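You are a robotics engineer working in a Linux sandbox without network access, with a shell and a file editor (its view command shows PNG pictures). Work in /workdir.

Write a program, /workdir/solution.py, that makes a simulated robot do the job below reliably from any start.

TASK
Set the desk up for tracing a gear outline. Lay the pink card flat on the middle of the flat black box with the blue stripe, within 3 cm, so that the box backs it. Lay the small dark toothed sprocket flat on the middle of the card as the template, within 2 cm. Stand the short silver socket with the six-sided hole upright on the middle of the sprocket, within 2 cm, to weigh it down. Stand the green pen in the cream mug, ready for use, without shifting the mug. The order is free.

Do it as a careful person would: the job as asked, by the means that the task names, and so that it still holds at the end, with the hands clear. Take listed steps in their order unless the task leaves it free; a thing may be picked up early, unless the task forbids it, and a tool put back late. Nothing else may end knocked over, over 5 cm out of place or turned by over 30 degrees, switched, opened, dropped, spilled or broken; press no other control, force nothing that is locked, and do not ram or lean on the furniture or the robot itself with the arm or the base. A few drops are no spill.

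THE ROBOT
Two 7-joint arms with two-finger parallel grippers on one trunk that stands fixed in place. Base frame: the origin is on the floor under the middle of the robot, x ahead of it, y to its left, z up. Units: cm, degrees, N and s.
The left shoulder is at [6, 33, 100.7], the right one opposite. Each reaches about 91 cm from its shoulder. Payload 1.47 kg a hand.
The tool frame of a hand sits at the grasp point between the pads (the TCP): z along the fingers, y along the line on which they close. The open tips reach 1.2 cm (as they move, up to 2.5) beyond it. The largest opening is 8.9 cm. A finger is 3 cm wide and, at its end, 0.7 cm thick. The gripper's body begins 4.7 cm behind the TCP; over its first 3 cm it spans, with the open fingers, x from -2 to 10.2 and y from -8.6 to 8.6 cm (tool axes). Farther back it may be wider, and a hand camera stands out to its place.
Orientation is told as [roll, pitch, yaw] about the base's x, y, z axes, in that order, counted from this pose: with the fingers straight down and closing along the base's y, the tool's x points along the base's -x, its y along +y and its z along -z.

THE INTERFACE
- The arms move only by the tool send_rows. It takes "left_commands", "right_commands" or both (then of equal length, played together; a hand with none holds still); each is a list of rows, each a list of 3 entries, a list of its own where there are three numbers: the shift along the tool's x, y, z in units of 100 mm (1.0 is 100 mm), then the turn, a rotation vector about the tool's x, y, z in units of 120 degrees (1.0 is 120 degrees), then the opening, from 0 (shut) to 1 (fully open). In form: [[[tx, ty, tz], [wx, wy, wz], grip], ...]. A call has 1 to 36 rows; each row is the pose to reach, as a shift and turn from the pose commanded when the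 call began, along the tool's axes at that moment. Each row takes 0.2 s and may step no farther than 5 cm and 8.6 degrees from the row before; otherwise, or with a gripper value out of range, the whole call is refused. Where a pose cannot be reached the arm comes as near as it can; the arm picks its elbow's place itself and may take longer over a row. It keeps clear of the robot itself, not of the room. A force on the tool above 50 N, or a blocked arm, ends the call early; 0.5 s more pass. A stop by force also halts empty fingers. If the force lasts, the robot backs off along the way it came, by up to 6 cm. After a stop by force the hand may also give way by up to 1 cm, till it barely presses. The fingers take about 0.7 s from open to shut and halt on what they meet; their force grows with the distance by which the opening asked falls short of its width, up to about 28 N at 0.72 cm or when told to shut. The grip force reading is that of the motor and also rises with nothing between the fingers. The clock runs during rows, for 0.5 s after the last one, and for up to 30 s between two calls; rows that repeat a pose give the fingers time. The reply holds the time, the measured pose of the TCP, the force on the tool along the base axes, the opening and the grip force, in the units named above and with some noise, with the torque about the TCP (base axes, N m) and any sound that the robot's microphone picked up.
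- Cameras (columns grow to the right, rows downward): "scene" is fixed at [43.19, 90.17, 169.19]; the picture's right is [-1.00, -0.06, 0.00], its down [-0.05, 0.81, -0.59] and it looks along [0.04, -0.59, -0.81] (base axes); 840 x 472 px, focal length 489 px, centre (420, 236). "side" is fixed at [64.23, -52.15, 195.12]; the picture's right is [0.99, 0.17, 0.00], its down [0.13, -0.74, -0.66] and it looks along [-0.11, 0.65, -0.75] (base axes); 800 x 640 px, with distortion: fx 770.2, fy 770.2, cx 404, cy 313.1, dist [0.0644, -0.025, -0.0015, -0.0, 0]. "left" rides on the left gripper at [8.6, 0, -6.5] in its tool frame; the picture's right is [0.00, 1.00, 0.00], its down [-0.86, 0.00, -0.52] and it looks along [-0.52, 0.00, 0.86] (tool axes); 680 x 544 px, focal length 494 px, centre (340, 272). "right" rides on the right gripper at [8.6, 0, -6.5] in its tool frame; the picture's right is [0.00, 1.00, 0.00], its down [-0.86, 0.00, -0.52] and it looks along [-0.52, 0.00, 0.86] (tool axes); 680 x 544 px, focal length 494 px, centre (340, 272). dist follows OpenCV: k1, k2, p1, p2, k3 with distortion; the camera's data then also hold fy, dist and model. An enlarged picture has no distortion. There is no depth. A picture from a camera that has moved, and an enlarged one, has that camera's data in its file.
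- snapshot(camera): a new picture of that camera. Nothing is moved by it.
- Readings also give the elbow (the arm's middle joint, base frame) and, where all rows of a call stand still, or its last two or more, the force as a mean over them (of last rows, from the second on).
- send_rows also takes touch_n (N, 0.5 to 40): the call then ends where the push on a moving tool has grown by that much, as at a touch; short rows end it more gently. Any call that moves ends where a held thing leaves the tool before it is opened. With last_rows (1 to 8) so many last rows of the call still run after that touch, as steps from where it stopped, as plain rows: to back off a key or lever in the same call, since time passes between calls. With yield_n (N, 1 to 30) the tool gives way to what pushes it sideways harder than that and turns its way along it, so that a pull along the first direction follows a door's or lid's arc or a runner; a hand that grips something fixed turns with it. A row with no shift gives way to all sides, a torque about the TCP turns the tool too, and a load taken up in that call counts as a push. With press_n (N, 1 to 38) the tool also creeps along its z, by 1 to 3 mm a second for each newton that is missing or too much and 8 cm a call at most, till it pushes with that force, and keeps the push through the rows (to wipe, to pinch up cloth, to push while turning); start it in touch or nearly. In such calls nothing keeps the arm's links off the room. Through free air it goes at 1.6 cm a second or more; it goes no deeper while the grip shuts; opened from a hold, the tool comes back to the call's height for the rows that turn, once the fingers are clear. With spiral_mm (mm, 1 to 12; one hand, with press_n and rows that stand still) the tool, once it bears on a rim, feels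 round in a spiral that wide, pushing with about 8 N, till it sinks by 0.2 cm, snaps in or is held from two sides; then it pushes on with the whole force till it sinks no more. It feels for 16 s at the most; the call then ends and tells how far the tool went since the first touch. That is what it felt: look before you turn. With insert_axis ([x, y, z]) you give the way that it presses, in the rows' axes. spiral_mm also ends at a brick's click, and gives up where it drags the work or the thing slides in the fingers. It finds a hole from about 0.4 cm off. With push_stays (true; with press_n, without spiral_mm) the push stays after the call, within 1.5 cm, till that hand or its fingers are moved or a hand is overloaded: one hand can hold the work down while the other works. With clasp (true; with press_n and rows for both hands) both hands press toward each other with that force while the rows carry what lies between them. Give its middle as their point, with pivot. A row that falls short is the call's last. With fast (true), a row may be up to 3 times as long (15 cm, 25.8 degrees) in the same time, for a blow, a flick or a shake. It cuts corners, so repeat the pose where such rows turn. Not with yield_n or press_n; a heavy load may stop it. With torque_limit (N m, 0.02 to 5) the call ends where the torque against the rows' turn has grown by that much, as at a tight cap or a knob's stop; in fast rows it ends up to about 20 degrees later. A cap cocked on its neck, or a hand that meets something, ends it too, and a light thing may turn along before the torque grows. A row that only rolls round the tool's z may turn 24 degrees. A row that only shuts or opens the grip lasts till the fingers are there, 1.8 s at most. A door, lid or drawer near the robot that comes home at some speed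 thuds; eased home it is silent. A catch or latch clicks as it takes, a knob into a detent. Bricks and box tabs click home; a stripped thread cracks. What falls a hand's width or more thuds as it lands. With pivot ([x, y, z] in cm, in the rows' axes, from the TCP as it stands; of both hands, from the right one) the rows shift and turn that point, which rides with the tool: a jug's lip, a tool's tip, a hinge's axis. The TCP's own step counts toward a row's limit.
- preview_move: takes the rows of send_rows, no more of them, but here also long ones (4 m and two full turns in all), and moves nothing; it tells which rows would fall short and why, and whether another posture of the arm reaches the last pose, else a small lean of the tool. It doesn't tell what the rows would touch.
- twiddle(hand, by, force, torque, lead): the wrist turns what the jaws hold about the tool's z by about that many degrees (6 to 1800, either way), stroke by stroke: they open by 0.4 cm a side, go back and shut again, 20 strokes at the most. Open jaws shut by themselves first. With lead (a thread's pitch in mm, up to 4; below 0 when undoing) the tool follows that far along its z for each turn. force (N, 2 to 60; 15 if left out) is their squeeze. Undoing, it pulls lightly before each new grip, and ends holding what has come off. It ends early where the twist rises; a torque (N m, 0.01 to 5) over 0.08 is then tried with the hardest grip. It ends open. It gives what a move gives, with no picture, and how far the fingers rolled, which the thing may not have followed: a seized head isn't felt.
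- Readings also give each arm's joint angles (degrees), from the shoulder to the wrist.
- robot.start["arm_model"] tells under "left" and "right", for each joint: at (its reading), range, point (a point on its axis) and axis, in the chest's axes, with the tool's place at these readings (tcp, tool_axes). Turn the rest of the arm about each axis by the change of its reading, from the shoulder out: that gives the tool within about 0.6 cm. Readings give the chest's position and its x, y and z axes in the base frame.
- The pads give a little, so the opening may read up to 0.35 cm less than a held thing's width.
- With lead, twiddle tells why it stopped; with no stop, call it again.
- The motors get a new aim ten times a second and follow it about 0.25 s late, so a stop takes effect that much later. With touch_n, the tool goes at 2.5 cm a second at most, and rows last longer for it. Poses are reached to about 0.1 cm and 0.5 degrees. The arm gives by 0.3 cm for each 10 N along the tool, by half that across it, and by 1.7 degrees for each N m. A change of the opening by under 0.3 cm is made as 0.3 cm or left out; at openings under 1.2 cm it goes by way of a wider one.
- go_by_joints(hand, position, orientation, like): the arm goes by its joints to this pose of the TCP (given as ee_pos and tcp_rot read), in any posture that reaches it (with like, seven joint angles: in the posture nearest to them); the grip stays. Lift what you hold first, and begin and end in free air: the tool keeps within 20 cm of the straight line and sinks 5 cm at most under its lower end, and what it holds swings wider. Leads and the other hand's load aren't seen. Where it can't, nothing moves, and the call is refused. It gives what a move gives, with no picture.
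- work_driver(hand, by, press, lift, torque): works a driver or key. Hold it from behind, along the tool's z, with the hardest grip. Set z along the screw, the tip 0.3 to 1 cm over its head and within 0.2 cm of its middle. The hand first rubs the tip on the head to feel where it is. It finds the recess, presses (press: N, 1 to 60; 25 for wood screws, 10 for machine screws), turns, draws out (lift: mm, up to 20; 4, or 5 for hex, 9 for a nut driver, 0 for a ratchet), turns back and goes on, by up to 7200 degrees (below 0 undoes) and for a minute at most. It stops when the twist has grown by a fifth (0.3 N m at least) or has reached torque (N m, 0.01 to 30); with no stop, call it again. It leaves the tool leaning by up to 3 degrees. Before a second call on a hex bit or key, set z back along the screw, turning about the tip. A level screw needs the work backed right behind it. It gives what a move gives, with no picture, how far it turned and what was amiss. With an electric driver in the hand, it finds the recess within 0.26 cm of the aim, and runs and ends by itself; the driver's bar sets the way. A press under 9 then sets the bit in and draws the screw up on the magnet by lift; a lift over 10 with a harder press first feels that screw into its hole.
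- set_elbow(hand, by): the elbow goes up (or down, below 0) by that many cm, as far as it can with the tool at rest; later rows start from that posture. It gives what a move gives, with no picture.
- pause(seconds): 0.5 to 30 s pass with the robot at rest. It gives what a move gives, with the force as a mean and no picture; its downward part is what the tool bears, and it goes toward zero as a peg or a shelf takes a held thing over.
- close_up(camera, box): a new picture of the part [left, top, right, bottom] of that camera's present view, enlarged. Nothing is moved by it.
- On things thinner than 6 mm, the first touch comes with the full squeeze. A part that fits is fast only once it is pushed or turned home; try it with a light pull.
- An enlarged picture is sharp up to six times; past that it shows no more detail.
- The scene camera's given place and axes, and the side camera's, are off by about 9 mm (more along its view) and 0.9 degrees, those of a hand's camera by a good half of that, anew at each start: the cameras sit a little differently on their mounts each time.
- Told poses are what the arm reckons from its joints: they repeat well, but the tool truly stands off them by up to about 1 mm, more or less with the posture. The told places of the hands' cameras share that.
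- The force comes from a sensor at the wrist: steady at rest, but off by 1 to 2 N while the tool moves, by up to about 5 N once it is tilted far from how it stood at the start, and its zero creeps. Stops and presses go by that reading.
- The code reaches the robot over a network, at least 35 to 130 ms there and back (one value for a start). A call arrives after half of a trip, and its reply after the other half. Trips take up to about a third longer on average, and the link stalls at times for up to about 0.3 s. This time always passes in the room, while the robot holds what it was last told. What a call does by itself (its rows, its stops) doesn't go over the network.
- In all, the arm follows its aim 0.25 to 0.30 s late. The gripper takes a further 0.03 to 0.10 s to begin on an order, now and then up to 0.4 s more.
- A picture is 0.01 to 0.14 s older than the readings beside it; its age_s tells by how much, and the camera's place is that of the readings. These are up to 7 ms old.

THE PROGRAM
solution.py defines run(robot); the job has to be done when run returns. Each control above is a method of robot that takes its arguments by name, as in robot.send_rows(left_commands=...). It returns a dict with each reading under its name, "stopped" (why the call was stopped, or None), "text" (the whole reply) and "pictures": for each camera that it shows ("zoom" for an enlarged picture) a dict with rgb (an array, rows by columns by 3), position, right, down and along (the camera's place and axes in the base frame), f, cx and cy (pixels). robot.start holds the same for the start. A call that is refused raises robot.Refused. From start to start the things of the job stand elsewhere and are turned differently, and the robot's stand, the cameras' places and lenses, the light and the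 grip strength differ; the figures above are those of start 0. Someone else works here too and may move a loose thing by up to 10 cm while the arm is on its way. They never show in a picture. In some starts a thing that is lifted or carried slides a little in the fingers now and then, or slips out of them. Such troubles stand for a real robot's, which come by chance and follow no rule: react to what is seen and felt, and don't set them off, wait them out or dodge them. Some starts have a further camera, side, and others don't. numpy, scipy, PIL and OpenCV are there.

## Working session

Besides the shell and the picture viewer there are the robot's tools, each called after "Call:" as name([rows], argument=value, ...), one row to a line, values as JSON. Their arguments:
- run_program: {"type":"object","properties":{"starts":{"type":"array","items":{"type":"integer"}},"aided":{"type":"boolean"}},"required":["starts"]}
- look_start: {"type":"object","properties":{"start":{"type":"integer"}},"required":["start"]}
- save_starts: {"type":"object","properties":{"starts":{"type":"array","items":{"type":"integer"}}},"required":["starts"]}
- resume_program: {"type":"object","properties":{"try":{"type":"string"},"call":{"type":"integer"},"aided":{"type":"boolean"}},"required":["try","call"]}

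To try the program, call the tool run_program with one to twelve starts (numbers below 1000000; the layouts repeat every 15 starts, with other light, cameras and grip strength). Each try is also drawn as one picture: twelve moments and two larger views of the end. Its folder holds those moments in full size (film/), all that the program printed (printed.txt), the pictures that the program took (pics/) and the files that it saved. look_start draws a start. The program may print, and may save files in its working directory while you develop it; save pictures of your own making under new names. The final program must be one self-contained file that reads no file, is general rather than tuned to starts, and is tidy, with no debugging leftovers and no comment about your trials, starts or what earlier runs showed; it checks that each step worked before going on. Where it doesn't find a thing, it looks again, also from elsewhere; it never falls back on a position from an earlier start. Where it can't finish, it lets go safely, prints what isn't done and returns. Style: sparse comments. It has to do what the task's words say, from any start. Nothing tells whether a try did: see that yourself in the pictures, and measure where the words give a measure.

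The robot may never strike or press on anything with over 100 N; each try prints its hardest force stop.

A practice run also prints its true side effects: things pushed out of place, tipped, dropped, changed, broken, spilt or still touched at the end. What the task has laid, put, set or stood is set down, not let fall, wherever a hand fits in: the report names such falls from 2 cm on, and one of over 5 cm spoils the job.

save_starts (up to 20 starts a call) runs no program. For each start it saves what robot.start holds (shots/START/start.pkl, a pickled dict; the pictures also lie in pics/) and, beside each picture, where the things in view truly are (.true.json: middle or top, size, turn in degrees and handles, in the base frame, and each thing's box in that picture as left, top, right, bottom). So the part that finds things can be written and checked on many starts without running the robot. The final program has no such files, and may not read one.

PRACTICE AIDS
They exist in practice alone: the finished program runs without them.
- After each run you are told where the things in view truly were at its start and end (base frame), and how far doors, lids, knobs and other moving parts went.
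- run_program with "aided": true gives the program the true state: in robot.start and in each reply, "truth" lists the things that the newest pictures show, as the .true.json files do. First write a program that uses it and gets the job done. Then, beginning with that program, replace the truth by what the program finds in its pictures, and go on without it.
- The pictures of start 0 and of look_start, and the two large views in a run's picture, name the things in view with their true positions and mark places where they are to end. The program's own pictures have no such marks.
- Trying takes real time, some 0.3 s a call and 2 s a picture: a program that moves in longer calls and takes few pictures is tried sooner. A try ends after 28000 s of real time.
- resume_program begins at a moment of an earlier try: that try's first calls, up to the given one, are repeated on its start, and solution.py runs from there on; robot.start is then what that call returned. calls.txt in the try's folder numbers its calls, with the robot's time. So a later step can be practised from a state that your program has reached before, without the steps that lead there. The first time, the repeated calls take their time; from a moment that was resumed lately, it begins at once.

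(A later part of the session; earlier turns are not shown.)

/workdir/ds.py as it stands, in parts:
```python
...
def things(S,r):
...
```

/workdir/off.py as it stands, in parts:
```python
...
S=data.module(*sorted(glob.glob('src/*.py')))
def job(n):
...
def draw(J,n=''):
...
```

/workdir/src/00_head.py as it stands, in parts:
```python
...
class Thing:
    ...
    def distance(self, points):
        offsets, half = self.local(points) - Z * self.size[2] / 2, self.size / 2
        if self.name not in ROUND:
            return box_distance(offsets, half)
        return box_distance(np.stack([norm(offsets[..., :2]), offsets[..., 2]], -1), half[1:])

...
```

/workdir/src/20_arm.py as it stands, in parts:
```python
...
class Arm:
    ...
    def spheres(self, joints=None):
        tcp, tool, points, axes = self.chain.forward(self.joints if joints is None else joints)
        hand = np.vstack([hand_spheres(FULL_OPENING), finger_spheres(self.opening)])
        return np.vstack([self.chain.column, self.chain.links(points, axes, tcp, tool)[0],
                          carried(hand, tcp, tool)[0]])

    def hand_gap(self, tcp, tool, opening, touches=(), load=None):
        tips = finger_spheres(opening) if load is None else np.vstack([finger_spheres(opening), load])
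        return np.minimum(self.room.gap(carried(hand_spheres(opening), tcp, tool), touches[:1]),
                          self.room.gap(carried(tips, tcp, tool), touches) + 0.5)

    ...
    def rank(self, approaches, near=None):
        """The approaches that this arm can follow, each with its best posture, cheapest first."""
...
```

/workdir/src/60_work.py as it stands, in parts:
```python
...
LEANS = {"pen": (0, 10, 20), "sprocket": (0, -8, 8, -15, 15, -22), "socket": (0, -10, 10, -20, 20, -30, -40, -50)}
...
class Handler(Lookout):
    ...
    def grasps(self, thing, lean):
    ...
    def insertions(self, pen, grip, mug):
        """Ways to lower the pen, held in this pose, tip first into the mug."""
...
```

```bash
cd /workdir && cat src/80_job.py src/50_look.py; cat off.py t9.py dev.sh lg.sh
```

```text
# ---------------------------------------------------------------- the job

# How far each middle may lie from the one below it: three quarters of what the job allows.
LEEWAY = {"card": 2.25, "sprocket": 1.5, "socket": 1.5}
BELOW = dict(zip(STACK[1:], STACK))
WORDING = {
    "survey": "the desk could not be surveyed",
    "pen": "the pen does not stand in the mug",
    "card": "the card does not lie on the middle of the box",
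    "sprocket": "the sprocket does not lie on the middle of the card",
    "socket": "the socket does not stand on the middle of the sprocket",
    "check": "the result could not be checked",
}
MOST_TURNS, MOST_SETBACKS = 24, 8


class Job(FlatHandler):
    def __init__(self, robot):
        super().__init__(robot)
        self.checked = False

    def in_place(self, name):
        thing, below = self.things.get(name), self.things.get(BELOW[name])
        return bool(thing and below) and name not in self.fallen and apart(thing.foot, below.foot) < LEEWAY[name]

    def undone(self):
        if not self.calibration:
            return list(WORDING)[:-1]
        stack = list(itertools.dropwhile(self.in_place, BELOW))
        return ["pen"] * (not self.room.pen_in_mug) + stack or ["check"] * (not self.checked)

    def hindrance(self, name):
        """The topmost thing that lies on the named one or where it is to go."""
        thing, below = self.things[name], self.things[BELOW[name]]
        places = thing, replace(thing, foot=below.top, yaw=below.yaw)
        others = [self.things[other] for other in ("pen", *STACK[:STACK.index(name):-1]) if other in self.things]
        return next((other for other in others
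                     if any(place.covers(np.vstack([other.outline(), other.foot]), 0.3).any() for place in places)), None)

    def advance(self, step, tries):
        """Do the next piece of work towards the step."""
        self.checked = False
        if step == "survey":
            return self.survey(np.array([-2.0, 3.0, 1.0]) * (tries % 3))
        if step == "check":
            return self.check()
        if step == "pen":
            if "pen" not in self.things:
                self.check_pen(self.view(self.find("mug").top))
            return self.room.pen_in_mug or self.stand_pen()
        for name in STACK[:STACK.index(step) + 1]:
            if name not in self.things:
                return self.search(name)
        hindrance = self.hindrance(step)
        if hindrance:
            return self.set_aside(hindrance)
        return (self.stack if step == "socket" else self.lay)(step, BELOW[step])

    def check(self):
        self.check_pen(self.view(self.find("mug").top))
        picture = self.view(self.things["box"].top, 36.0)
        for name in STACK:
            if not self.sight(picture, name):
                del self.things[name]
        self.checked = True

    def recover(self):
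        """After a setback: empty hands, in free air."""
        for arm in self.arms:
            if arm.held and not arm.held_width:
                self.note_slip(arm)
            arm.withdraw()
            if arm.held:
                self.put_down(arm)

    def note_slip(self, arm):
        thing, grip = arm.held
        arm.shut()
        if arm.opening > 0.12:
            return arm.take(thing, grip)
        tcp, tool = arm.pose
        spot = tcp + tool @ grip[1].T @ (thing.foot - grip[0])
        self.last_seen[thing.name] = replace(thing, foot=np.array([*spot[:2], self.room.level]))
        self.fallen.add(thing.name)
        arm.release(1.5, 2)

    def put_down(self, arm):
        """Put what the hand holds on a free place nearby."""
        thing, grip = arm.held
        for foot in self.free_spots(arm.pose[0], room_needed=thing.size[0] / 2 + 2.5)[:150:6]:
            ways = self.layings(thing, grip, foot, 90.0) if thing.name == "card" else self.settings(thing, grip, foot)
            for approach in arm.rank(ways)[:1]:
                arm.go(approach)
                return (self.lay_down if thing.name == "card" else self.set_down)(arm, approach.poses)
        raise Setback(f"there is no place to put the {thing.name} down")

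    def let_go(self, arm):
        """The last resort: lower the load where it is, until it rests on something."""
        arm.held_width = 0.0
        arm.feel(raised(arm.pose, self.room.level - arm.pose[0][2]))
        arm.release(min(FULL_OPENING, arm.opening + 2.5))
        arm.move(backed(arm.pose, 8.0), stride=1.5)

    def attempt(self, action, *arguments):
        try:
            action(*arguments)
        except Setback as setback:
            print(f"Setback: {setback}")
            return False
        return True

    def settle(self):
        if not any(self.attempt(self.recover) for _ in range(3)):
            for arm in self.arms:
                if arm.held:
                    self.attempt(self.let_go, arm)

    def work(self):
        turns, setbacks = Counter(), Counter()
        while True:
            undone = self.undone()
            ready = [step for step in undone if BELOW.get(step) not in undone and (self.calibration or step == "survey")
                     and turns[step] < MOST_TURNS and setbacks[step] < MOST_SETBACKS]
            if not ready:
                break
            step = min(ready, key=lambda step: setbacks[step] // 3)
            if not self.attempt(self.advance, step, turns[step]):
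                setbacks[step] += 1
                self.settle()
            turns[step] += 1
        for arm in sorted(self.arms, key=lambda arm: arm.parked):
            self.attempt(arm.park)
        return undone


def run(robot):
    undone = Job(robot).work()
    print("Not done: " + "; ".join(WORDING[step] for step in undone) + "." if undone else "The desk is set up.")
# ---------------------------------------------------------------- looking

# For the left hand, mirrored for the right: the camera's place, the heading and the slant of its view.
FIRST_VIEWS = (((40, 6, 128), 145, 0), ((58, 12, 138), 170, -8), ((56, 42, 138), 195, -8), ((41, 52, 130), 200, 0))


def view_pose(eye, heading, slant):
    tool = aim(heading, slant - CAMERA_SLANT)
    return np.asarray(eye, float) - tool @ CAMERA_MOUNT, tool


class Lookout:
    """Keeps the room's model up to date with the hand cameras."""

    def __init__(self, robot):
        self.robot, self.room = robot, Room()
        readings = dict(robot.start)
        self.arms = left, right = [Arm(robot, side, readings, self.room) for side in ("left", "right")]
        left.other, right.other = right, left
        self.things = self.room.things
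        self.last_seen = {}
        self.fallen = set()
        self.calibration = None
        self.desk_tones = {}
        self.overview = [self.photograph(arm, robot.start) for arm in self.arms if arm.side in robot.start["pictures"]]

    def best(self, approaches, arms=None):
        """The arm and the approach that cost least, or None."""
        found = [(arm, ranked[0]) for arm in arms or self.arms for ranked in [arm.rank(approaches)] if ranked]
        return min(found, key=lambda pair: pair[1].cost + 2 * pair[0].parked, default=None)

    def photograph(self, arm, reply=None):
        data = (reply or self.robot.snapshot(camera=arm.side))["pictures"][arm.side]
        picture = Picture(data, arm.side, arm.pose, arm.opening, self.desk_tones.get(arm.side), arm.load)
        self.desk_tones[arm.side] = picture.desk_tone
        if self.calibration:
            picture.set_mount(self.calibration.mount(arm.side))
            picture.mask_hand(0.25)
        return picture

    def survey(self, shift):
        """Look the desk over with both hands, from places moved by the shift, and feel its height."""
        pictures = list(self.overview)
        for arm in self.arms[::-1]:
            for eye, heading, slant in FIRST_VIEWS:
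                pose = view_pose((eye + shift) * [1, arm.sign, 1], heading * arm.sign, slant)
                for approach in arm.rank([Approach([pose], arm.opening)])[:1]:
                    arm.go(approach)
                    pictures.append(self.photograph(arm))
        calibration = Calibration(pictures)
        self._model(pictures, calibration.level)
        calibration.pin_level(self._feel_desk())
        self._model(pictures, calibration.level)
        self.calibration = calibration

    def _model(self, pictures, level):
        self.room.level, self.room.heights = level, None
        for picture in pictures:
            picture.mask_hand(0.25)
        measure_desk(self.room, pictures)
        self.things.clear()
        for name in ("box", "mug", "card", "pen", "sprocket", "socket"):
            found = [thing for picture in pictures for thing in [detect(picture, self.room, name)] if thing]
            if found:
                self.note(max(found, key=lambda thing: thing.score))
        map_clutter(self.room, pictures)

    def free_spots(self, near, skip=(), room_needed=7.0):
        """Places on the bare desk, those near the given one and with room around them first."""
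        room = self.room
        grid = np.meshgrid(np.arange(room.front + 8, room.back - 8, 2.0), np.arange(*room.ends, 2.0), room.level)
        spots = np.stack(grid, -1).reshape(-1, 3)
        free = room.distance(spots + Z * 0.5, ("desk", *skip))
        cost = norm(spots[:, :2] - near[:2]) - 3 * np.minimum(free, 11.0)
        return [spots[i] for i in np.argsort(cost) if free[i] > room_needed]

    def _feel_desk(self):
        for spot in self.free_spots(np.array([45.0, 15.0]), room_needed=4.5)[:200:10]:
            downs = [(spot + Z * tip_reach(3.6), aim(heading)) for heading in range(0, 360, 30)]
            found = self.best([Approach([raised(down, 7), raised(down, 1.5), down], 3.6, ("", "desk")) for down in downs])
            if found:
                arm, approach = found
                arm.go(approach)
                arm.move(raised(approach.poses[-1], 2.5), opening=3.6)
                touched = arm.feel(raised(approach.poses[-1], -2.5), stride=0.25)
                level = arm.pose[0][2] - tip_reach(3.6)
                arm.move(approach.poses[0])
                if touched:
                    return level
        raise Setback("the desk's top was not felt")

    def note(self, thing):
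        self.things[thing.name] = self.last_seen[thing.name] = thing
        return thing

    def sight(self, picture, name, least_seen=0.6):
        thing = picture and detect(picture, self.room, name, least_seen, self.last_seen.get(name))
        return thing and self.note(thing)

    def watch(self, arm, name, least_seen=0.5):
        """The thing as the hand's camera shows it once it lies still; None, and forgotten, if it is not in view."""
        before = self.things.get(name)
        for _ in range(5):
            seen = self.sight(self.photograph(arm), name, least_seen)
            if not seen and not before or seen and before and apart(seen.foot, before.foot) < 0.5:
                break
            before = seen
            self.robot.pause(seconds=0.6)
        if not seen:
            self.things.pop(name, None)
        return seen

    def view(self, point, distance=30.0):
        """A picture of the point from about that far, taken as nearly from above as an arm manages."""
        busy = [arm for arm in self.arms if arm.held]
        load = busy[0].load if busy else None
        for slants in ((0, -12, 12), (-25, 25, -38, -50)):
            views = []
            for slant, heading in itertools.product(slants, range(0, 360, 30)):
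                eye = point - distance * aim(heading, slant)[:, 2]
                views.append(Approach([view_pose(eye, heading, slant)], FULL_OPENING, (), load, abs(slant) / 15))
            found = self.best(views, busy)
            if found:
                arm, approach = found
                arm.go(approach)
                if not busy:
                    arm.set_opening(FULL_OPENING)
                return self.photograph(arm)
        return None

    def search(self, name):
        """Look for a thing where it was last seen, then all over the desk."""
        room = self.room
        self.things.pop(name, None)
        places = [np.array([x, y, room.level]) for x in (room.front + 14, room.back - 16)
                  for y in np.arange(room.ends[0] + 14, room.ends[1], 24.0)]
        last = self.last_seen[name].foot if name in self.last_seen else np.array([room.front + 25, 15, room.level])
        for place in [last] + sorted(places, key=lambda place: apart(place, last)):
            picture = self.view(place, 36.0)
            if self.sight(picture, name):
                map_clutter(room, [picture])
                return self.things[name]
        raise Setback(f"the {name} was not found")

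    def find(self, name):
        return self.things.get(name) or self.search(name)


import glob,pickle,numpy as np,data,fake,cv2,time
from scipy.spatial import cKDTree
np.set_printoptions(precision=1,suppress=True,linewidth=200)
S=data.module(*sorted(glob.glob('src/*.py')))
def job(n):
    d=pickle.load(open(glob.glob(f'runs/01[89]_start{n}/room.pkl')[0],'rb'))
    R=fake.Fake(n,S); R.start['pictures']={}
    J=S.Job(R); r=J.room
    r.level,r.front,r.back,r.ends,r.heights=d['level'],d['front'],d['back'],d['ends'],d['heights']
    for k,(f,y,s) in d['things'].items(): J.note(S.Thing(k,f,y,s))
    for k,(c,y) in data.truth(n).items():
        if k not in J.things: J.note(S.Thing(k,np.array([c[0],c[1],r.level]),y))
    S.map_clutter(r,[])
    for a in J.arms: R.set(a.side,a.resting); a.readings.update(R.st); a.commanded=a.pose
    J.calibration=True
    return J,R
K=3
def px(p): p=np.atleast_2d(p); return np.c_[(75-p[:,1])*K,(100-p[:,0])*K].astype(np.int32)
def draw(J,n=''):
    r=J.room; H=np.zeros((80,150)); q=r.clutter.data[:-1]; q=q[(np.abs(q[:,1])<74)&(q[:,0]<99)]
    np.maximum.at(H,((100-q[:,0]).astype(int),(75-q[:,1]).astype(int)),q[:,2]-82+5)
    im=cv2.resize(cv2.applyColorMap((H*6).astype(np.uint8),cv2.COLORMAP_JET),None,fx=K,fy=K,interpolation=0)
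    for t in r.things.values(): cv2.polylines(im,[px(t.outline())],True,(255,255,255))
    cv2.polylines(im,[px(np.array([[r.front,r.ends[0]],[r.front,r.ends[1]],[r.back,r.ends[1]],[r.back,r.ends[0]]]))],True,(128,128,128))
    cv2.putText(im,str(n),(4,235),0,.6,(255,255,255),2)
    return im
from off import *
import sys
def pipeline(J,R,n,name,onto):
    thing,below=J.things[name],J.things[onto]
    def go(arm,ap,what):
        t=time.time(); k=len(R.log)
        try: arm.go(ap); r='%d hops'%(len(R.log)-k)
        except S.Setback as e: r='FAIL '+str(e)
        out.append('%s %s c%.0f %s %.0fs'%(what,arm.side[0],ap.cost,r,time.time()-t)); return 'FAIL' not in r
    def follow(arm,poses):
        q=arm.joints[None]
        for p,Rm in poses: q,_=arm.chain.solve(q,p[None],Rm[None],20)
        R.set(arm.side,q[0]); arm.readings.update(R.st)
    def slide(arm,ap,th):
        if go(arm,ap,'slide%d'%np.degrees(np.arccos(min(1,-ap.poses[1][1][2,2])))):
            follow(arm,ap.poses); J.note(S.replace(th,foot=th.foot+(ap.poses[-2][0]-ap.poses[1][0])*[1,1,0])); out.append(str(J.things[name].foot[:2]))
    J.slide=slide; out=[]; t0=time.time()
    for _ in range(9):
        thing=J.things[name]
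        plan=thing.foot[0]<J.room.front+1.6 and J.plan_pinch(thing,below)
        if not plan:
            try: J.slide_to_edge(thing,below)
            except S.Setback as e: out.append('FAIL '+str(e)); break
            continue
        _,arm,p=plan; R.st[arm.side+'_opening']=3.6; arm.readings.update(R.st)
        if not go(arm,p,'pinch'): continue
        follow(arm,p.poses); del J.things[name]; R.st[arm.side+'_opening']=.4; arm.readings.update(R.st); arm.take(thing,p.poses[1]); arm.held_width=0
        go(arm,arm.rank(J.layings(thing,p.poses[1],below.top,below.yaw))[0],'lay'); arm.held=arm.load=None
        break
    J.note(S.replace(thing,foot=below.top,yaw=below.yaw))
    print(n,name,' | '.join(out),'total %.0fs'%(time.time()-t0),flush=True)
for n in map(int,sys.argv[1:]):
    J,R=job(n); del J.things['pen']; J.room.pen_in_mug=True
    pipeline(J,R,n,'card','box'); pipeline(J,R,n,'sprocket','card')
#!/bin/bash
cd /workdir; cat src/*.py exp/dbg.py exp/${1:-full}.py > solution.py; python3 -m pyflakes solution.py 2>/dev/null | grep -v redefinition; python3 -c "import solution"
#!/bin/bash
# lg.sh run from-pattern [width] [keep-thing]
K=${4:-NONE}
sed -n "/$2/,\$p" runs/$1/log.txt | python3 -c "
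import sys,re
for l in sys.stdin:
    l=l.rstrip()
    if l.startswith('>> sight') or re.match(r'<< \w+ \S+s *$',l): continue
    m=re.match(r'(\d+ snapshot \w+) (.*)',l)
    if m: l=m[1]+' '+' | '.join(p for p in m[2].split(' | ') if re.match('$K',p))
    l=re.sub(r'STOP stopped in (row \d+).*force on the tool changed.*',r'TOUCH \1',l)
    l=re.sub(r'Thing\(name=|foot=array','',l); l=re.sub(r'(\d\.\d\d)\d{3,}',r'\1',l).replace(' {} ',' ')
    print(l[:${3:-200}])
"
```

```bash
cd /workdir && cat src/30_camera.py src/40_find.py
```

```text
# ---------------------------------------------------------------- cameras

BEHIND = -1e4


def ramp(values, zero, one):
    return np.clip((values - zero) / (one - zero), 0, 1).astype(np.float32)


def tones(rgb):
    """Log brightness, warmth (red over blue) and greenness of each pixel."""
    red, green, blue = cv2.split(np.log(cv2.GaussianBlur(rgb.astype(np.float32), (0, 0), 0.8) + 3))
    return cv2.merge([green, red - blue, green - (red + blue) / 2])


class Picture:
    """A hand camera's picture, as maps of colours told apart from the desk's brown."""

    def __init__(self, data, camera, pose, opening, desk_tone=None, load=None):
        self.camera = camera
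        self.rgb = np.ascontiguousarray(data["rgb"], np.uint8)
        self.told_eye = np.array(data["position"], float)
        self.told_axes = Rotation.from_matrix(np.array([data["right"], data["down"], data["along"]]).T).as_matrix()
        self.lens = np.array([[data["f"], 0, data["cx"] - 0.5], [0, data["f"], data["cy"] - 0.5], [0, 0, 1]])
        self.pose, self.opening, self.load = pose, opening, load
        self.set_mount(np.zeros(6))
        self.mask_hand(0.7)

        raw = tones(self.rgb)
        some = raw[::4, ::4].reshape(-1, 3)
        brown = some[(some[:, 1] > 0.42) & (np.abs(some[:, 2] - 0.1) < 0.1)]
        self.desk_tone = np.median(brown, 0) if len(brown) > 1500 or desk_tone is None else desk_tone
        light, warm, green = cv2.split(raw - self.desk_tone)
        cool, blue, pink = ramp(warm, -0.12, -0.26), ramp(warm, -0.9, -1.2), ramp(green, -0.14, -0.26)
        pink *= ramp(light, -0.8, -0.5) * (1 - blue)
        leafy = ramp(green, 0.09, 0.2)
        dark = np.maximum(cool * ramp(light, -0.1, -0.35), ramp(light, -1.0, -1.3)) * (1 - pink)
        self.maps = {
            "light": light, "shade": -light, "cool": cool, "pink": pink, "blue": blue, "green": leafy,
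            "dark": dark * (1 - blue) * (1 - leafy),
            "black or blue": np.maximum(dark, blue),
            "grey": ramp(warm, -0.15, -0.3) * (1 - blue) * (1 - pink) * (1 - leafy),
            "cream": ramp(warm, -0.05, -0.13) * ramp(warm, -0.55, -0.4) * ramp(light, -0.2, 0.1) * (1 - pink),
            "desk": ramp(np.abs(warm), 0.2, 0.12) * ramp(np.abs(green), 0.09, 0.05) * ramp(light, -1.3, -1.0),
        }

    def mask_hand(self, margin):
        tcp, tool = self.pose
        reach, pad = tip_reach(self.opening), self.opening / 2
        shapes = [np.array(list(itertools.product(
            (-1.5 - margin, 1.5 + margin), (side * (pad - margin), side * (pad + thickness + margin)), (-3.5, end + margin))))
            for side in (1, -1) for thickness, end in ((0.7, reach), (1.4, reach - 1.0))]
        if self.load is not None:
            corners = np.vstack([np.eye(3), -np.eye(3)])
            shapes.append((self.load[:, None, :3] + corners * (self.load[:, None, 3:] + 0.5)).reshape(-1, 3))
        self.unblocked = np.ones(self.rgb.shape[:2], np.uint8)
        for shape in shapes:
            pixels = self.pixels(tcp + shape @ tool.T)
            pixels = np.clip(pixels[pixels[:, 0] != BEHIND], -5000, 5000)
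            if len(pixels) > 2:
                cv2.fillConvexPoly(self.unblocked, cv2.convexHull(pixels.astype(np.int32)), 0)

    def set_mount(self, mount):
        self.eye = self.told_eye + self.told_axes @ mount[:3]
        self.axes = self.told_axes @ turn(mount[3:], 1.0)

    def pixels(self, points):
        seen = (points - self.eye) @ self.axes
        depth = seen[..., 2:]
        return np.where(depth > 1, seen[..., :2] / np.maximum(depth, 1) * self.lens.diagonal()[:2] + self.lens[:2, 2], BEHIND)

    def rays(self, pixels):
        flat = (pixels - self.lens[:2, 2]) / self.lens.diagonal()[:2]
        rays = np.concatenate([flat, np.ones_like(flat[..., :1])], -1) @ self.axes.T
        return rays / norm(rays)[..., None]

    def on_level(self, pixels, z):
        rays = self.rays(np.asarray(pixels, float))
        return self.eye + rays * (z - self.eye[2]) / np.minimum(rays[..., 2:], -0.02)

    def sample(self, image, points, nearest=False):
        """Values of an image of this picture's size where the points appear; zero outside it."""
        at = self.pixels(points).astype(np.float32).reshape(-1, 2)
        padded = np.pad(at, ((0, -len(at) % 256), (0, 0))).reshape(-1, 256, 2)
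        values = cv2.remap(image, padded, None, cv2.INTER_NEAREST if nearest else cv2.INTER_LINEAR)
        return values.reshape(-1, *image.shape[2:])[:len(at)].reshape(*points.shape[:-1], *image.shape[2:])


def closest_points(eyes, rays):
    """For pairs of rays (2, n, 3): the midpoints where they pass each other and their miss in radians."""
    base, normal = eyes[1] - eyes[0], np.cross(*rays)
    reach = [(np.cross(base, ray) * normal).sum(1) / ((normal ** 2).sum(1) + 1e-9) for ray in rays[::-1]]
    middle = (eyes[0] + rays[0] * reach[0][:, None] + eyes[1] + rays[1] * reach[1][:, None]) / 2
    return middle, (base * normal).sum(1) / (norm(normal) + 1e-9) / np.maximum(np.hypot(*reach), 10.0)


class Calibration:
    """How each hand camera truly sits on its mount, and the desk's height, from features seen twice."""

    def __init__(self, pictures):
        self.pictures = pictures
        features = [self._features(picture) for picture in pictures]
        matches = []
        for i, j in itertools.combinations(range(len(pictures)), 2):
            (at, codes, bare), (other_at, other_codes, other_bare) = features[i], features[j]
            if min(len(at), len(other_at)) > 2 and norm(pictures[i].eye - pictures[j].eye) > 6:
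                matches += [((i, j), (at[best.queryIdx], other_at[best.trainIdx]),
                             bare[best.queryIdx] and other_bare[best.trainIdx])
                            for best, second in cv2.BFMatcher().knnMatch(codes, other_codes, k=2)
                            if best.distance < 0.75 * second.distance]
        if len(matches) < 40:
            raise Setback("too little was seen twice to find the desk")
        owners, pixels, self.bare = (np.array(part) for part in zip(*matches))
        self.owners, self.pixels = owners.T, pixels.transpose(1, 0, 2)
        self.values = np.zeros(12)
        for gate, noise in ((0.04, 0.006), (0.012, 0.002), (0.005, 0.0012)):
            self._adjust(gate, noise)
        heights = np.sort(self._meet(self.values)[0][self._on_desk(), 2])
        crowd = np.searchsorted(heights, heights + 0.8) - np.searchsorted(heights, heights - 0.8)
        if crowd.max(initial=0) < 8:
            raise Setback("the desk's top was not found")
        self.level = float(np.median(heights[np.abs(heights - heights[crowd.argmax()]) < 1.2]))

    @staticmethod
    def _features(picture):
        """Keypoints, their descriptors and whether each lies on the bare desk."""
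        grey = cv2.GaussianBlur(cv2.cvtColor(picture.rgb, cv2.COLOR_RGB2GRAY), (0, 0), 0.8)
        bare = (cv2.blur(picture.maps["desk"], (15, 15)) > 0.85).astype(np.uint8)
        light = cv2.GaussianBlur(picture.maps["light"], (0, 0), 1.5)
        stains = np.clip(128 + 700 * (light - cv2.GaussianBlur(light, (0, 0), 14)), 0, 255).astype(np.uint8)
        at, codes, flags = [], [], []
        for image, flag in ((cv2.createCLAHE(2.0, (4, 4)).apply(grey), False), (stains, True)):
            keys, found = cv2.SIFT_create(900, contrastThreshold=0.015).detectAndCompute(
                image, picture.unblocked * (bare == flag))
            if keys:
                at += [key.pt for key in keys]
                codes += list(found)
                flags += [flag] * len(keys)
        return np.array(at) - 0.25, np.array(codes), flags

    def mount(self, side):
        return self.values[:6] if side == "left" else self.values[6:]

    def _meet(self, values):
        eyes, rays = np.empty((2, *self.owners.shape, 3))
        for i, picture in enumerate(self.pictures):
            picture.set_mount(values[:6] if picture.camera == "left" else values[6:])
            mine = self.owners == i
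            eyes[mine], rays[mine] = picture.eye, picture.rays(self.pixels[mine])
        return closest_points(eyes, rays)

    def _on_desk(self):
        points, miss = self._meet(self.values)
        return self.bare & (np.abs(miss) < 0.005) & (points[:, 2] > 50)

    def _adjust(self, gate, noise, flat=None, level=0.0):
        kept = np.abs(self._meet(self.values)[1]) < gate
        spread = np.tile([0.4, 0.4, 0.6, 0.5, 0.5, 0.5], 2)

        def misfits(values):
            points, miss = self._meet(values)
            off = [] if flat is None else (points[flat, 2] - level) / 0.3
            return np.concatenate([np.arcsinh(2 * np.concatenate([miss[kept] / noise, off])) / 2, 2 * values / spread])

        self.values = optimize.least_squares(misfits, self.values).x
        self._meet(self.values)

    def pin_level(self, level):
        """Refine the mounts with the desk's height as it was felt."""
        flat = self._on_desk() & (np.abs(self._meet(self.values)[0][:, 2] - self.level) < 1.5)
        self._adjust(0.005, 0.0012, flat, level)
        self.level = level


# ---------------------------------------------------------------- finding things

@dataclass
class Cue:
    """Pairs of points on a thing, between which one of the named maps should fall by its step."""
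    steps: dict
    inner: np.ndarray
    outer: np.ndarray
    weight: float = 1.0


def across(points, normals, widths):
    return tuple(np.concatenate([points + sign * width * normals for width in widths]) for sign in (-1, 1))


def circle(radius, z, count=24):
    normals = along(np.arange(count) * 360.0 / count)
    return normals * radius + Z * z, normals


def rectangle(length, width, z, counts):
    points, normals = [], []
    for sign in (1, -1):
        for normal, run, out, span, count in ((Y, X, width, length, counts[0]), (X, Y, length, width, counts[1])):
            points += [sign * normal * out / 2 + run * t * span + Z * z for t in np.linspace(-0.44, 0.44, count)]
            normals += [sign * normal] * count
    return np.array(points), np.array(normals)


def cues(name, eye=None, coarse=False):
    """What a thing looks like. With the eye in its own frame, its outline follows the sides in view."""
    length, width, height = SIZES[name]

    def outline(points, normals):
        if eye is None:
            return points, normals
        return np.where((((eye - points) * normals).sum(1) > 0)[:, None], points * [1, 1, 0], points), normals

    if name == "card":
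        return [Cue({"pink": 1}, *across(*rectangle(length, width, height, (6, 6)), [1.0] if coarse else [0.15, 0.6]))]
    if name == "box":
        slant = np.array([1.0, 0.457, 0.0]) / np.hypot(1, 0.457)
        spine = np.array([[-2.1 - 0.457 * y, y, height] for y in (-6.0, -5.3, -4.6, 0.0, 4.6, 5.3, 6.0)])
        stripe = across(np.vstack([spine + 1.68 * slant, spine - 1.68 * slant]), np.repeat([slant, -slant], 7, 0),
                        [1.0] if coarse else [0.2, 0.6])
        sides = across(*outline(*rectangle(length, width, height, (8, 8))), [2.5] if coarse else [0.2, 0.8])
        return [Cue({"dark": 1, "black or blue": 1}, *sides, weight=2.0), Cue({"blue": 1}, *stripe)]
    if name == "pen":
        def flanks(xs):
            spine = np.array([[x, 0, 0.5] for x in xs])
            return (np.vstack([spine, spine] if coarse else [spine + Y * 0.25, spine - Y * 0.25]),
                    np.vstack([spine + Y * 1.1, spine - Y * 1.1]))
        ends = np.array([[end + way * gap, 0, 0.85]
                         for gap in (-0.2, -0.7, 0.2, 0.7) for end, way in ((1.9, 1), (-6.1, -1))])
        return [Cue({"green": 1}, *flanks([-5.4, -4.2, -3, -2, -0.4, 1.2]), weight=2.0),
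                Cue({"green": 1}, ends[:4], ends[4:]), Cue({"dark": 1}, *flanks([2.6, 3.6, 4.6]))]
    if name == "sprocket":
        steel, teeth = {"grey": 1, "shade": 0.4}, np.arange(13) * 360.0 / 13
        disc = Cue(steel, circle(2.5, height, 13)[0], circle(4.2, height / 2, 13)[0])
        notches = [np.vstack([along(angles) * radius for radius in radii]) + Z * height / 2 for angles, radii in
                   ((teeth, (3.1, 3.4)), (teeth + 180 / 13, (3.2, 3.45)))]
        return [disc] if coarse else [disc, Cue(steel, *notches, weight=2.0)]
    if name == "socket":
        # Its top mirrors whatever is above it.
        flats = along(np.arange(6) * 60.0 + 30)
        spots = np.vstack([flats * 1.39 + np.cross(Z, flats) * t + Z * height for t in (-0.4, 0, 0.4)])
        top = Cue({"grey": 1, "cool": 1, "light": 0.5},
                  *(circle(radius, height, 16)[0] for radius in ((1.7, 2.7) if coarse else (1.85, 2.35))))
        hole = Cue({"light": 0.15, "shade": 0.3, "blue": 0.5}, *across(spots, -np.tile(flats, (3, 1)), [0.17]))
        return [top] if coarse else [top, hole]
    rim, normals = circle(3.73, height)
    gap = 0.7 if coarse else 0.5
    return [Cue({"light": 0.25}, np.vstack([rim, rim]), np.vstack([rim + gap * normals, rim - gap * normals])),
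            Cue({"cream": 1}, rim, circle(7.5, height)[0], weight=0.5)]


# Key colour, its distance from the middle at most, grid, yaw period, yaw step, least score.
SEARCH = {
    "box": ("blue", 6.0, 1.5, 360.0, 10.0, 0.72),
    "card": ("pink", 4.0, 1.0, 180.0, 12.0, 0.76),
    "pen": ("green", 1.0, 0.4, 360.0, 6.0, 0.76),
    "sprocket": ("grey", 1.5, 0.6, 360.0 / 13, None, 0.75),
    "socket": ("cool", 1.5, 0.4, 60.0, None, 0.76),
    "mug": ("cream", 4.5, 0.35, 0.0, None, 0.66),
}
STACK = ("box", "card", "sprocket", "socket")


def rate(picture, marks, feet, yaws):
    """For each pose: how well the cues hold where they can be seen, and the share that can be seen."""
    east, north = along(yaws)[:, None], along(yaws + 90)[:, None]
    total, seen, weights = 0.0, 0.0, sum(cue.weight for cue in marks)
    for cue in marks:
        local = np.vstack([cue.inner, cue.outer])
        points = feet[:, None] + local[:, :1] * east + local[:, 1:2] * north + local[:, 2:] * Z
        layers = [picture.unblocked.astype(np.float32)] + [picture.maps[key] / step for key, step in cue.steps.items()]
        inner, outer = np.split(picture.sample(cv2.merge(layers), points), 2, 1)
        visible = np.minimum(inner[..., 0], outer[..., 0]) > 0.99
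        falls = np.clip((inner - outer)[..., 1:], -0.5, 1) * visible[..., None]
        total = total + cue.weight / weights * falls.mean(1).max(-1)
        seen = seen + cue.weight / weights * visible.mean(1)
    return total / np.maximum(seen, 0.05), seen


def merit(score, seen):
    return score * seen + 0.35 * (1 - seen)


def refine(picture, thing, span):
    """The best-fitting pose near the given one, and the share of the thing that is in view."""
    period, stride = SEARCH[thing.name][3:5]
    swing = stride or period / 2
    steps = np.linspace(-1, 1, 7)
    while span > 0.08:
        moves = np.array(list(itertools.product(steps, steps, steps if period else [0.0])))
        feet, yaws = thing.foot + moves * [span, span, 0], thing.yaw + moves[:, 2] * swing
        score, seen = rate(picture, cues(thing.name, thing.local(picture.eye)), feet, yaws)
        worth = merit(score, seen)
        near_best = worth > worth.max() - 0.004
        middle = moves[near_best].mean(0)
        best = np.flatnonzero(near_best)[norm(moves[near_best] - middle).argmin()]
        thing = Thing(thing.name, feet[best], float(yaws[best]), float(score[best]))
        span, swing = span * 0.45, swing * 0.5
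    return thing, float(seen[best])


def support(room, name, points):
    """Height of what the named thing would rest on with its middle at each point."""
    heights = np.full(points.shape[:-1], room.level)
    below = STACK[:STACK.index(name)] if name in STACK else ("box",) * (name == "pen")
    for other in below:
        if other in room.things:
            thing = room.things[other]
            heights = np.where(thing.covers(points), np.maximum(heights, thing.top[2]), heights)
    return heights


def detect(picture, room, name, least_seen=0.7, expected=None):
    """The named thing as this picture shows it, or None. A fit where it is expected may be weaker."""
    colour, reach, grid, period, stride, least = SEARCH[name]
    xs, ys = np.arange(room.front - 0.5, room.back, grid), np.arange(*room.ends, grid)
    feet = np.stack([*np.meshgrid(xs, ys), np.zeros((len(ys), len(xs)))], -1)
    feet[..., 2] = support(room, name, feet)
    keyed = picture.sample(picture.maps[colour] * picture.unblocked, feet + Z * SIZES[name][2]) > 0.5
    feet = feet[ndimage.maximum_filter(keyed, 2 * int(reach / grid) + 1)]
    if name != "mug" and "mug" in room.things:
        feet = feet[~room.things["mug"].covers(feet)]
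    if not len(feet):
        return None
    yaws = np.arange(0, period, stride) if stride else np.zeros(1)
    marks = cues(name, coarse=True)
    worth = np.array([merit(*rate(picture, marks, feet, np.full(len(feet), yaw))) for yaw in yaws])
    fits = []
    for _ in range(4):
        turned, spot = np.unravel_index(worth.argmax(), worth.shape)
        if worth[turned, spot] < 0.3:
            break
        fits.append(refine(picture, Thing(name, feet[spot], yaws[turned]), max(0.6, 1.6 * grid)))
        close = norm(feet - feet[spot]) < 3.0
        worth[np.ix_(np.abs(wrap(yaws - yaws[turned], period or 360)) < 40, close)] = -1

    def credit(thing):
        if not expected:
            return 0.0
        # Seen in part, the box looks alike end for end.
        alike = 0.06 * (np.cos(np.radians(thing.yaw - expected.yaw)) - 1) * (name == "box")
        return 0.12 * (apart(thing.foot, expected.foot) < 1.5) + alike

    fits = [(merit(thing.score, seen), thing) for thing, seen in fits
            if thing.score + credit(thing) > least and seen >= least_seen]
    if not fits:
        return None
    score, thing = max(fits, key=lambda fit: fit[0] + credit(fit[1]))
    if name == "mug":
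        thing.yaw = handle_bearing(picture, thing)
    return replace(thing, score=float(score))


def handle_bearing(picture, mug):
    angles = np.arange(0, 360, 5.0)
    spine = mug.foot + np.stack([along(angles) * r + Z * z for r, z in ((5, 8.3), (5.8, 8.3), (6.6, 7.8))], 1)
    aside = along(angles + 90)[:, None] * 1.8
    light, left, right = (picture.sample(picture.maps["light"], spine + side * aside) for side in (0, 1, -1))
    ridge = np.clip(light - left, -0.3, 0.3) + np.clip(light - right, -0.3, 0.3)
    return float(angles[(ridge + picture.sample(picture.maps["cream"], spine)).mean(1).argmax()])


def green_within_rim(picture, mug):
    """The area of the mug's mouth, in square cm, that shows green."""
    spots = np.stack(np.meshgrid(*[np.arange(-3.9, 4, 0.1)] * 2, 0.0), -1).reshape(-1, 3)
    green = picture.sample(picture.maps["green"] * picture.unblocked, mug.top + spots[norm(spots) < 3.9])
    return float((green > 0.5).sum() * 0.01)


def desk_mask(picture):
    return (cv2.blur(picture.maps["desk"], (3, 3)) > 0.5).astype(np.uint8) * picture.unblocked


def measure_desk(room, pictures):
    """Set the desk's front edge, back and ends from where the pictures show its top."""
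    cell = 0.2
    xs, ys = np.arange(15, 120, cell), np.arange(-90, 95, 1.0)
    plane = np.stack([*np.meshgrid(xs, ys), np.full((len(ys), len(xs)), room.level)], -1)
    tops, fronts = [], []
    for picture in pictures:
        top = ndimage.binary_opening(picture.sample(desk_mask(picture), plane, True), np.ones((3, 11)))
        seen = ndimage.minimum_filter(picture.sample(picture.unblocked, plane, True), (3, 21)) > 0
        tops.append(top)
        first = top.argmax(1)
        rows = top.any(1) & seen[np.arange(len(ys)), first] & (xs[first] < picture.eye[0])
        fronts += list(xs[first[rows]] - cell / 2)
    labels, _ = ndimage.label(np.any(tops, 0))
    if not labels.any() or len(fronts) < 15:
        raise Setback("the desk's front edge was not found")
    top = labels == np.bincount(labels[labels > 0]).argmax()
    rows = np.flatnonzero(top.sum(1) * cell > 8)
    fronts = np.array(fronts)
    room.front = float(np.median(fronts[fronts < np.percentile(fronts, 25) + 1.5]))
    room.back = float(np.percentile(xs[len(xs) - 1 - top[rows, ::-1].argmax(1)], 80))
    room.ends = (float(ys[rows[0]] - 3), float(ys[rows[-1]] + 3))


def map_clutter(room, pictures):
    """Whatever else stands on the desk: the columns of space through which no picture has seen its top."""
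    xs, ys = np.arange(room.front + 1, room.back - 1.5), np.arange(*room.ends)
    plane = np.stack([*np.meshgrid(xs, ys), np.full((len(ys), len(xs)), room.level)], -1)
    if room.heights is None:
        room.heights = np.full(plane.shape[:2], 35)
    for thing in room.things.values():
        room.heights[thing.covers(plane, 2.0 if thing.name == "mug" else 1.2)] = 0
    if "mug" in room.things:
        room.heights[norm(plane - room.things["mug"].place(5.8 * X)) < 3.0] = 0
    for picture in pictures:
        mask = cv2.morphologyEx(desk_mask(picture), cv2.MORPH_CLOSE, np.ones((7, 7), np.uint8)) * picture.unblocked
        for height in range(room.heights.max()):
            room.heights[(room.heights > height) & (picture.sample(mask, plane + Z * height, True) > 0)] = height
    heights = ndimage.grey_opening(room.heights, (2, 2))
    room.clutter = cKDTree(np.vstack([plane[heights > height] + Z * (height + 0.5) for height in range(35)] + [-100 * Z]))
```

```bash
cd /workdir && cat > t12.py <<'EOF'
from off import *
import sys
for n in map(int,sys.argv[1:]):
    J,R=job(n)
    pen,mug=J.things['pen'],J.things['mug']
    print(n,'pen',pen.foot,round(pen.yaw),'mug',mug.foot,round(mug.yaw),'box',J.things['box'].foot,round(J.things['box'].yaw), 'gap box',J.things['box'].distance(pen.spheres()[:,:3]))
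    for lean in S.LEANS['pen']:
        for arm in J.arms:
            gs=J.grasps(pen,lean)
            tcp,tool=(np.array(p) for p in zip(*gs[0].poses))
            hg=arm.hand_gap(tcp,tool,gs[0].opening,gs[0].touches)
            r=arm.rank(gs)
            ins=arm.rank(J.insertions(pen,gs[0].poses[-1],mug))
            print('  ',lean,arm.side,'handgap',hg,'grasp',[round(a.cost,1) for a in r[:1]],'ins',len(ins),[round(a.cost,1) for a in ins[:2]])
EOF
OMP_NUM_THREADS=1 python3 t12.py 0 1 2 3 4 5 6 7 8 9 10 11 12 13 14; python3 - <<'EOF'
from off import *
J,R=job(6); cv2.imwrite('v6.png',cv2.resize(draw(J,6),None,fx=2,fy=2,interpolation=0))
EOF
ls shots/6/pics
```

```text
0 pen [39.  -1.4 81.9] 55 mug [40.9 64.7 81.9] 270 box [68.  38.5 81.9] 92 gap box [40.  37.8 35.6 33.4 31.1 28.9 26.7]
   0 left handgap [12.7  6.7  2.7] grasp [3.0] ins 14 [4.1, 4.2]
   0 right handgap [12.7  6.7  2.7] grasp [5.8] ins 0 []
   10 left handgap [12.8  6.9  2.9] grasp [4.1] ins 15 [4.0, 4.0]
   10 right handgap [12.8  6.9  2.9] grasp [4.9] ins 0 []
   20 left handgap [12.4  6.8  3. ] grasp [5.4] ins 19 [3.1, 3.2]
   20 right handgap [12.4  6.8  3. ] grasp [6.5] ins 0 []
1 pen [ 33.2 -16.9  81.9] 26 mug [36.3 33.5 81.9] -152 box [ 56.4 -16.6  81.9] 274 gap box [22.3 20.2 18.2 16.1 14.1 12.   9.9]
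   0 left handgap [11.5  6.7  2.7] grasp [3.3] ins 30 [4.4, 4.4]
   0 right handgap [11.5  6.7  2.7] grasp [7.3] ins 9 [4.6, 4.7]
   10 left handgap [11.9  6.9  2.9] grasp [5.3] ins 32 [4.2, 4.4]
   10 right handgap [11.9  6.9  2.9] grasp [] ins 10 [4.5, 4.5]
   20 left handgap [12.2  6.8  3. ] grasp [] ins 31 [3.5, 3.6]
   20 right handgap [12.2  6.8  3. ] grasp [] ins 12 [3.7, 3.7]
2 pen [47.7 -0.1 82. ] 279 mug [48.8 26.9 82. ] 65 box [75.   1.4 82. ] 73 gap box [21.6 20.6 19.6 18.6 17.7 16.7 15.7]
   0 left handgap [10.9  5.4  2.7] grasp [3.1] ins 26 [4.1, 4.2]
   0 right handgap [10.9  5.4  2.7] grasp [3.0] ins 11 [4.5, 4.7]
   10 left handgap [9.7 5.4 2.9] grasp [4.1] ins 22 [3.9, 4.0]
   10 right handgap [9.7 5.4 2.9] grasp [4.2] ins 15 [4.3, 4.4]
   20 left handgap [6.5 4.4 3. ] grasp [5.3] ins 26 [3.1, 3.2]
   20 right handgap [6.5 4.4 3. ] grasp [5.7] ins 18 [3.6, 3.6]
3 pen [34.  -2.2 81.9] 234 mug [59.7 35.8 81.9] 185 box [60.8 -4.  81.9] 73 gap box [17.  17.7 18.4 19.1 19.9 20.6 21.3]
   0 left handgap [12.7  6.7  2.7] grasp [3.0] ins 11 [4.3, 4.4]
   0 right handgap [12.7  6.7  2.7] grasp [2.9] ins 6 [5.3, 5.4]
   10 left handgap [12.8  6.9  2.9] grasp [4.0] ins 13 [4.2, 4.2]
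   10 right handgap [12.8  6.9  2.9] grasp [4.0] ins 10 [5.1, 5.4]
   20 left handgap [12.4  6.8  3. ] grasp [5.2] ins 15 [3.3, 3.4]
   20 right handgap [12.4  6.8  3. ] grasp [5.4] ins 8 [5.1, 5.4]
4 pen [43.2  9.8 81.9] 52 mug [38.  43.6 81.9] 220 box [63.  -8.  81.9] 291 gap box [12.1 11.  10.4 10.1 10.4 11.1 12.2]
   0 left handgap [10.9  6.7  2.7] grasp [2.9] ins 31 [4.3, 4.4]
   0 right handgap [10.9  6.7  2.7] grasp [4.7] ins 6 [5.0, 5.1]
   10 left handgap [11.5  6.9  2.9] grasp [4.0] ins 31 [4.2, 4.2]
   10 right handgap [11.5  6.9  2.9] grasp [6.5] ins 9 [4.8, 4.8]
   20 left handgap [12.2  6.8  3. ] grasp [5.2] ins 31 [3.4, 3.5]
   20 right handgap [12.2  6.8  3. ] grasp [8.0] ins 10 [4.1, 4.2]
5 pen [ 46.9 -13.3  82. ] 227 mug [56.5 45.3 82. ] 165 box [49.5  4.4 82. ] 173 gap box [ 5.4  7.2  9.  10.8 12.6 14.4 16.2]
   0 left handgap [8.3 5.  2.7] grasp [3.3] ins 20 [4.1, 4.1]
   0 right handgap [8.3 5.  2.7] grasp [2.8] ins 0 []
   10 left handgap [7.7 4.8 2.9] grasp [4.3] ins 20 [4.0, 4.0]
   10 right handgap [7.7 4.8 2.9] grasp [3.9] ins 0 []
   20 left handgap [6.8 4.2 1.2] grasp [8.9] ins 21 [3.1, 3.2]
   20 right handgap [6.8 4.2 1.2] grasp [8.9] ins 0 []
6 pen [44.8  7.5 81.9] 94 mug [53.1 44.  81.9] 205 box [63.9  7.2 81.9] 350 gap box [3.3 2.8 3.3 3.8 4.3 4.8 5.3]
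   0 left handgap [ 6.7  0.9 -1.2] grasp [] ins 9 [4.3, 4.3]
   0 right handgap [ 6.7  0.9 -1.2] grasp [] ins 3 [10.4, 12.6]
   10 left handgap [ 6.8  1.  -1.1] grasp [] ins 12 [4.1, 4.1]
   10 right handgap [ 6.8  1.  -1.1] grasp [] ins 5 [7.6, 7.7]
   20 left handgap [ 7.   1.1 -0.9] grasp [] ins 15 [3.3, 3.4]
   20 right handgap [ 7.   1.1 -0.9] grasp [] ins 3 [6.3, 6.4]
7 pen [ 56.2 -33.5  81.9] 91 mug [42.8 34.1 81.9] 320 box [70.  -9.6 81.9] 336 gap box [26.5 24.5 22.5 20.5 18.4 16.4 14.4]
   0 left handgap [10.7  6.5  2.7] grasp [] ins 26 [4.2, 4.2]
   0 right handgap [10.7  6.5  2.7] grasp [2.7] ins 10 [4.6, 5.0]
   10 left handgap [10.3  6.8  2.9] grasp [] ins 25 [4.0, 4.1]
   10 right handgap [10.3  6.8  2.9] grasp [3.7] ins 12 [4.5, 4.6]
   20 left handgap [10.3  6.8  3. ] grasp [] ins 27 [3.6, 3.6]
   20 right handgap [10.3  6.8  3. ] grasp [4.9] ins 16 [3.7, 3.8]
8 pen [49.6 -1.6 82.1] 16 mug [58.4 52.4 82.1] 305 box [77.3 18.4 82.1] -1 gap box [24.3 22.2 20.2 18.3 16.4 14.6 13. ]
   0 left handgap [11.7  6.7  2.7] grasp [3.1] ins 16 [4.2, 4.2]
   0 right handgap [11.7  6.7  2.7] grasp [3.4] ins 0 []
   10 left handgap [12.   6.9  2.9] grasp [4.1] ins 17 [4.0, 4.1]
   10 right handgap [12.   6.9  2.9] grasp [4.7] ins 0 []
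   20 left handgap [12.1  6.8  3. ] grasp [5.3] ins 22 [3.2, 3.3]
   20 right handgap [12.1  6.8  3. ] grasp [5.9] ins 0 []
9 pen [42.4 -3.2 81.9] 49 mug [59.4 34.9 81.9] 260 box [69.2  2.3 81.9] 150 gap box [19.  16.8 14.6 12.4 10.3  8.2  6.2]
   0 left handgap [12.7  6.7  2.7] grasp [3.0] ins 15 [4.3, 4.4]
   0 right handgap [12.7  6.7  2.7] grasp [6.6] ins 8 [5.2, 5.4]
   10 left handgap [12.8  6.9  2.9] grasp [4.1] ins 14 [4.0, 4.2]
   10 right handgap [12.8  6.9  2.9] grasp [5.1] ins 10 [4.9, 5.1]
   20 left handgap [12.4  6.8  3. ] grasp [5.4] ins 17 [3.1, 3.3]
   20 right handgap [12.4  6.8  3. ] grasp [6.3] ins 10 [4.5, 4.8]
10 pen [43.7 15.7 82. ] 246 mug [35.8 47.5 82. ] 0 box [71.2 15.  82. ] 319 gap box [ 9.2  9.8 10.9 12.2 13.8 15.6 17.4]
   0 left handgap [10.   6.7  2.7] grasp [2.8] ins 29 [4.4, 4.4]
   0 right handgap [10.   6.7  2.7] grasp [3.7] ins 5 [5.3, 5.4]
   10 left handgap [9.7 6.9 2.9] grasp [3.8] ins 27 [4.2, 4.3]
   10 right handgap [9.7 6.9 2.9] grasp [] ins 8 [5.0, 5.1]
   20 left handgap [9.3 6.5 3. ] grasp [4.9] ins 27 [3.5, 3.5]
   20 right handgap [9.3 6.5 3. ] grasp [] ins 8 [4.6, 4.8]
11 pen [ 45.1 -24.7  82. ] 64 mug [43.5 38.6 82. ] 330 box [74.9 -9.6 82. ] 59 gap box [22.4 20.6 18.8 17.1 15.6 14.3 13.2]
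   0 left handgap [12.7  6.7  2.7] grasp [] ins 24 [4.2, 4.2]
   0 right handgap [12.7  6.7  2.7] grasp [3.1] ins 7 [4.8, 5.1]
   10 left handgap [12.8  6.9  2.9] grasp [] ins 26 [4.0, 4.2]
   10 right handgap [12.8  6.9  2.9] grasp [4.3] ins 12 [4.7, 4.7]
   20 left handgap [12.4  6.8  3. ] grasp [] ins 31 [3.3, 3.5]
   20 right handgap [12.4  6.8  3. ] grasp [5.7] ins 13 [3.9, 4.0]
12 pen [34.5  8.8 81.9] 264 mug [37.9 47.7 81.9] 90 box [72.   5.  81.9] 7 gap box [21.6 21.4 21.5 21.8 22.3 22.8 23.3]
   0 left handgap [11.9  6.7  2.7] grasp [3.2] ins 17 [4.4, 4.4]
   0 right handgap [11.9  6.7  2.7] grasp [3.1] ins 5 [5.4, 5.5]
   10 left handgap [11.5  6.9  2.9] grasp [4.4] ins 20 [4.2, 4.3]
   10 right handgap [11.5  6.9  2.9] grasp [4.4] ins 8 [5.1, 5.3]
   20 left handgap [11.   6.8  3. ] grasp [5.8] ins 21 [3.4, 3.6]
   20 right handgap [11.   6.8  3. ] grasp [6.2] ins 8 [5.0, 5.4]
13 pen [40.4  2.3 81.9] 174 mug [44.6 47.3 81.9] 85 box [78.   8.4 81.9] 284 gap box [24.7 26.8 28.9 31.  33.1 35.2 37.2]
   0 left handgap [12.7  6.7  2.7] grasp [2.9] ins 20 [4.3, 4.3]
   0 right handgap [12.7  6.7  2.7] grasp [2.9] ins 3 [6.8, 7.5]
   10 left handgap [12.8  6.9  2.9] grasp [4.0] ins 20 [4.1, 4.1]
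   10 right handgap [12.8  6.9  2.9] grasp [4.0] ins 6 [6.7, 6.8]
   20 left handgap [12.4  6.8  3. ] grasp [5.4] ins 22 [3.3, 3.4]
   20 right handgap [12.4  6.8  3. ] grasp [5.4] ins 4 [6.0, 6.3]
14 pen [50.6 -6.4 81.8] 238 mug [41.8 27.2 81.8] 70 box [71.9 -2.2 81.8] 265 gap box [10.8 11.8 12.9 13.9 14.9 16.  17. ]
   0 left handgap [11.5  6.7  2.7] grasp [3.2] ins 26 [4.2, 4.5]
   0 right handgap [11.5  6.7  2.7] grasp [2.9] ins 9 [4.5, 4.6]
   10 left handgap [10.8  6.9  2.9] grasp [4.1] ins 29 [4.0, 4.1]
   10 right handgap [10.8  6.9  2.9] grasp [4.2] ins 12 [4.3, 4.4]
   20 left handgap [7.7 6.8 3. ] grasp [5.3] ins 31 [3.3, 3.4]
   20 right handgap [7.7 6.8 3. ] grasp [6.4] ins 16 [3.5, 3.6]
000_left.json
000_left.png
000_left.true.json
000_right.json
000_right.png
000_right.true.json
000_scene.json
000_scene.png
000_scene.true.json
000_side.json
000_side.png
000_side.true.json
```

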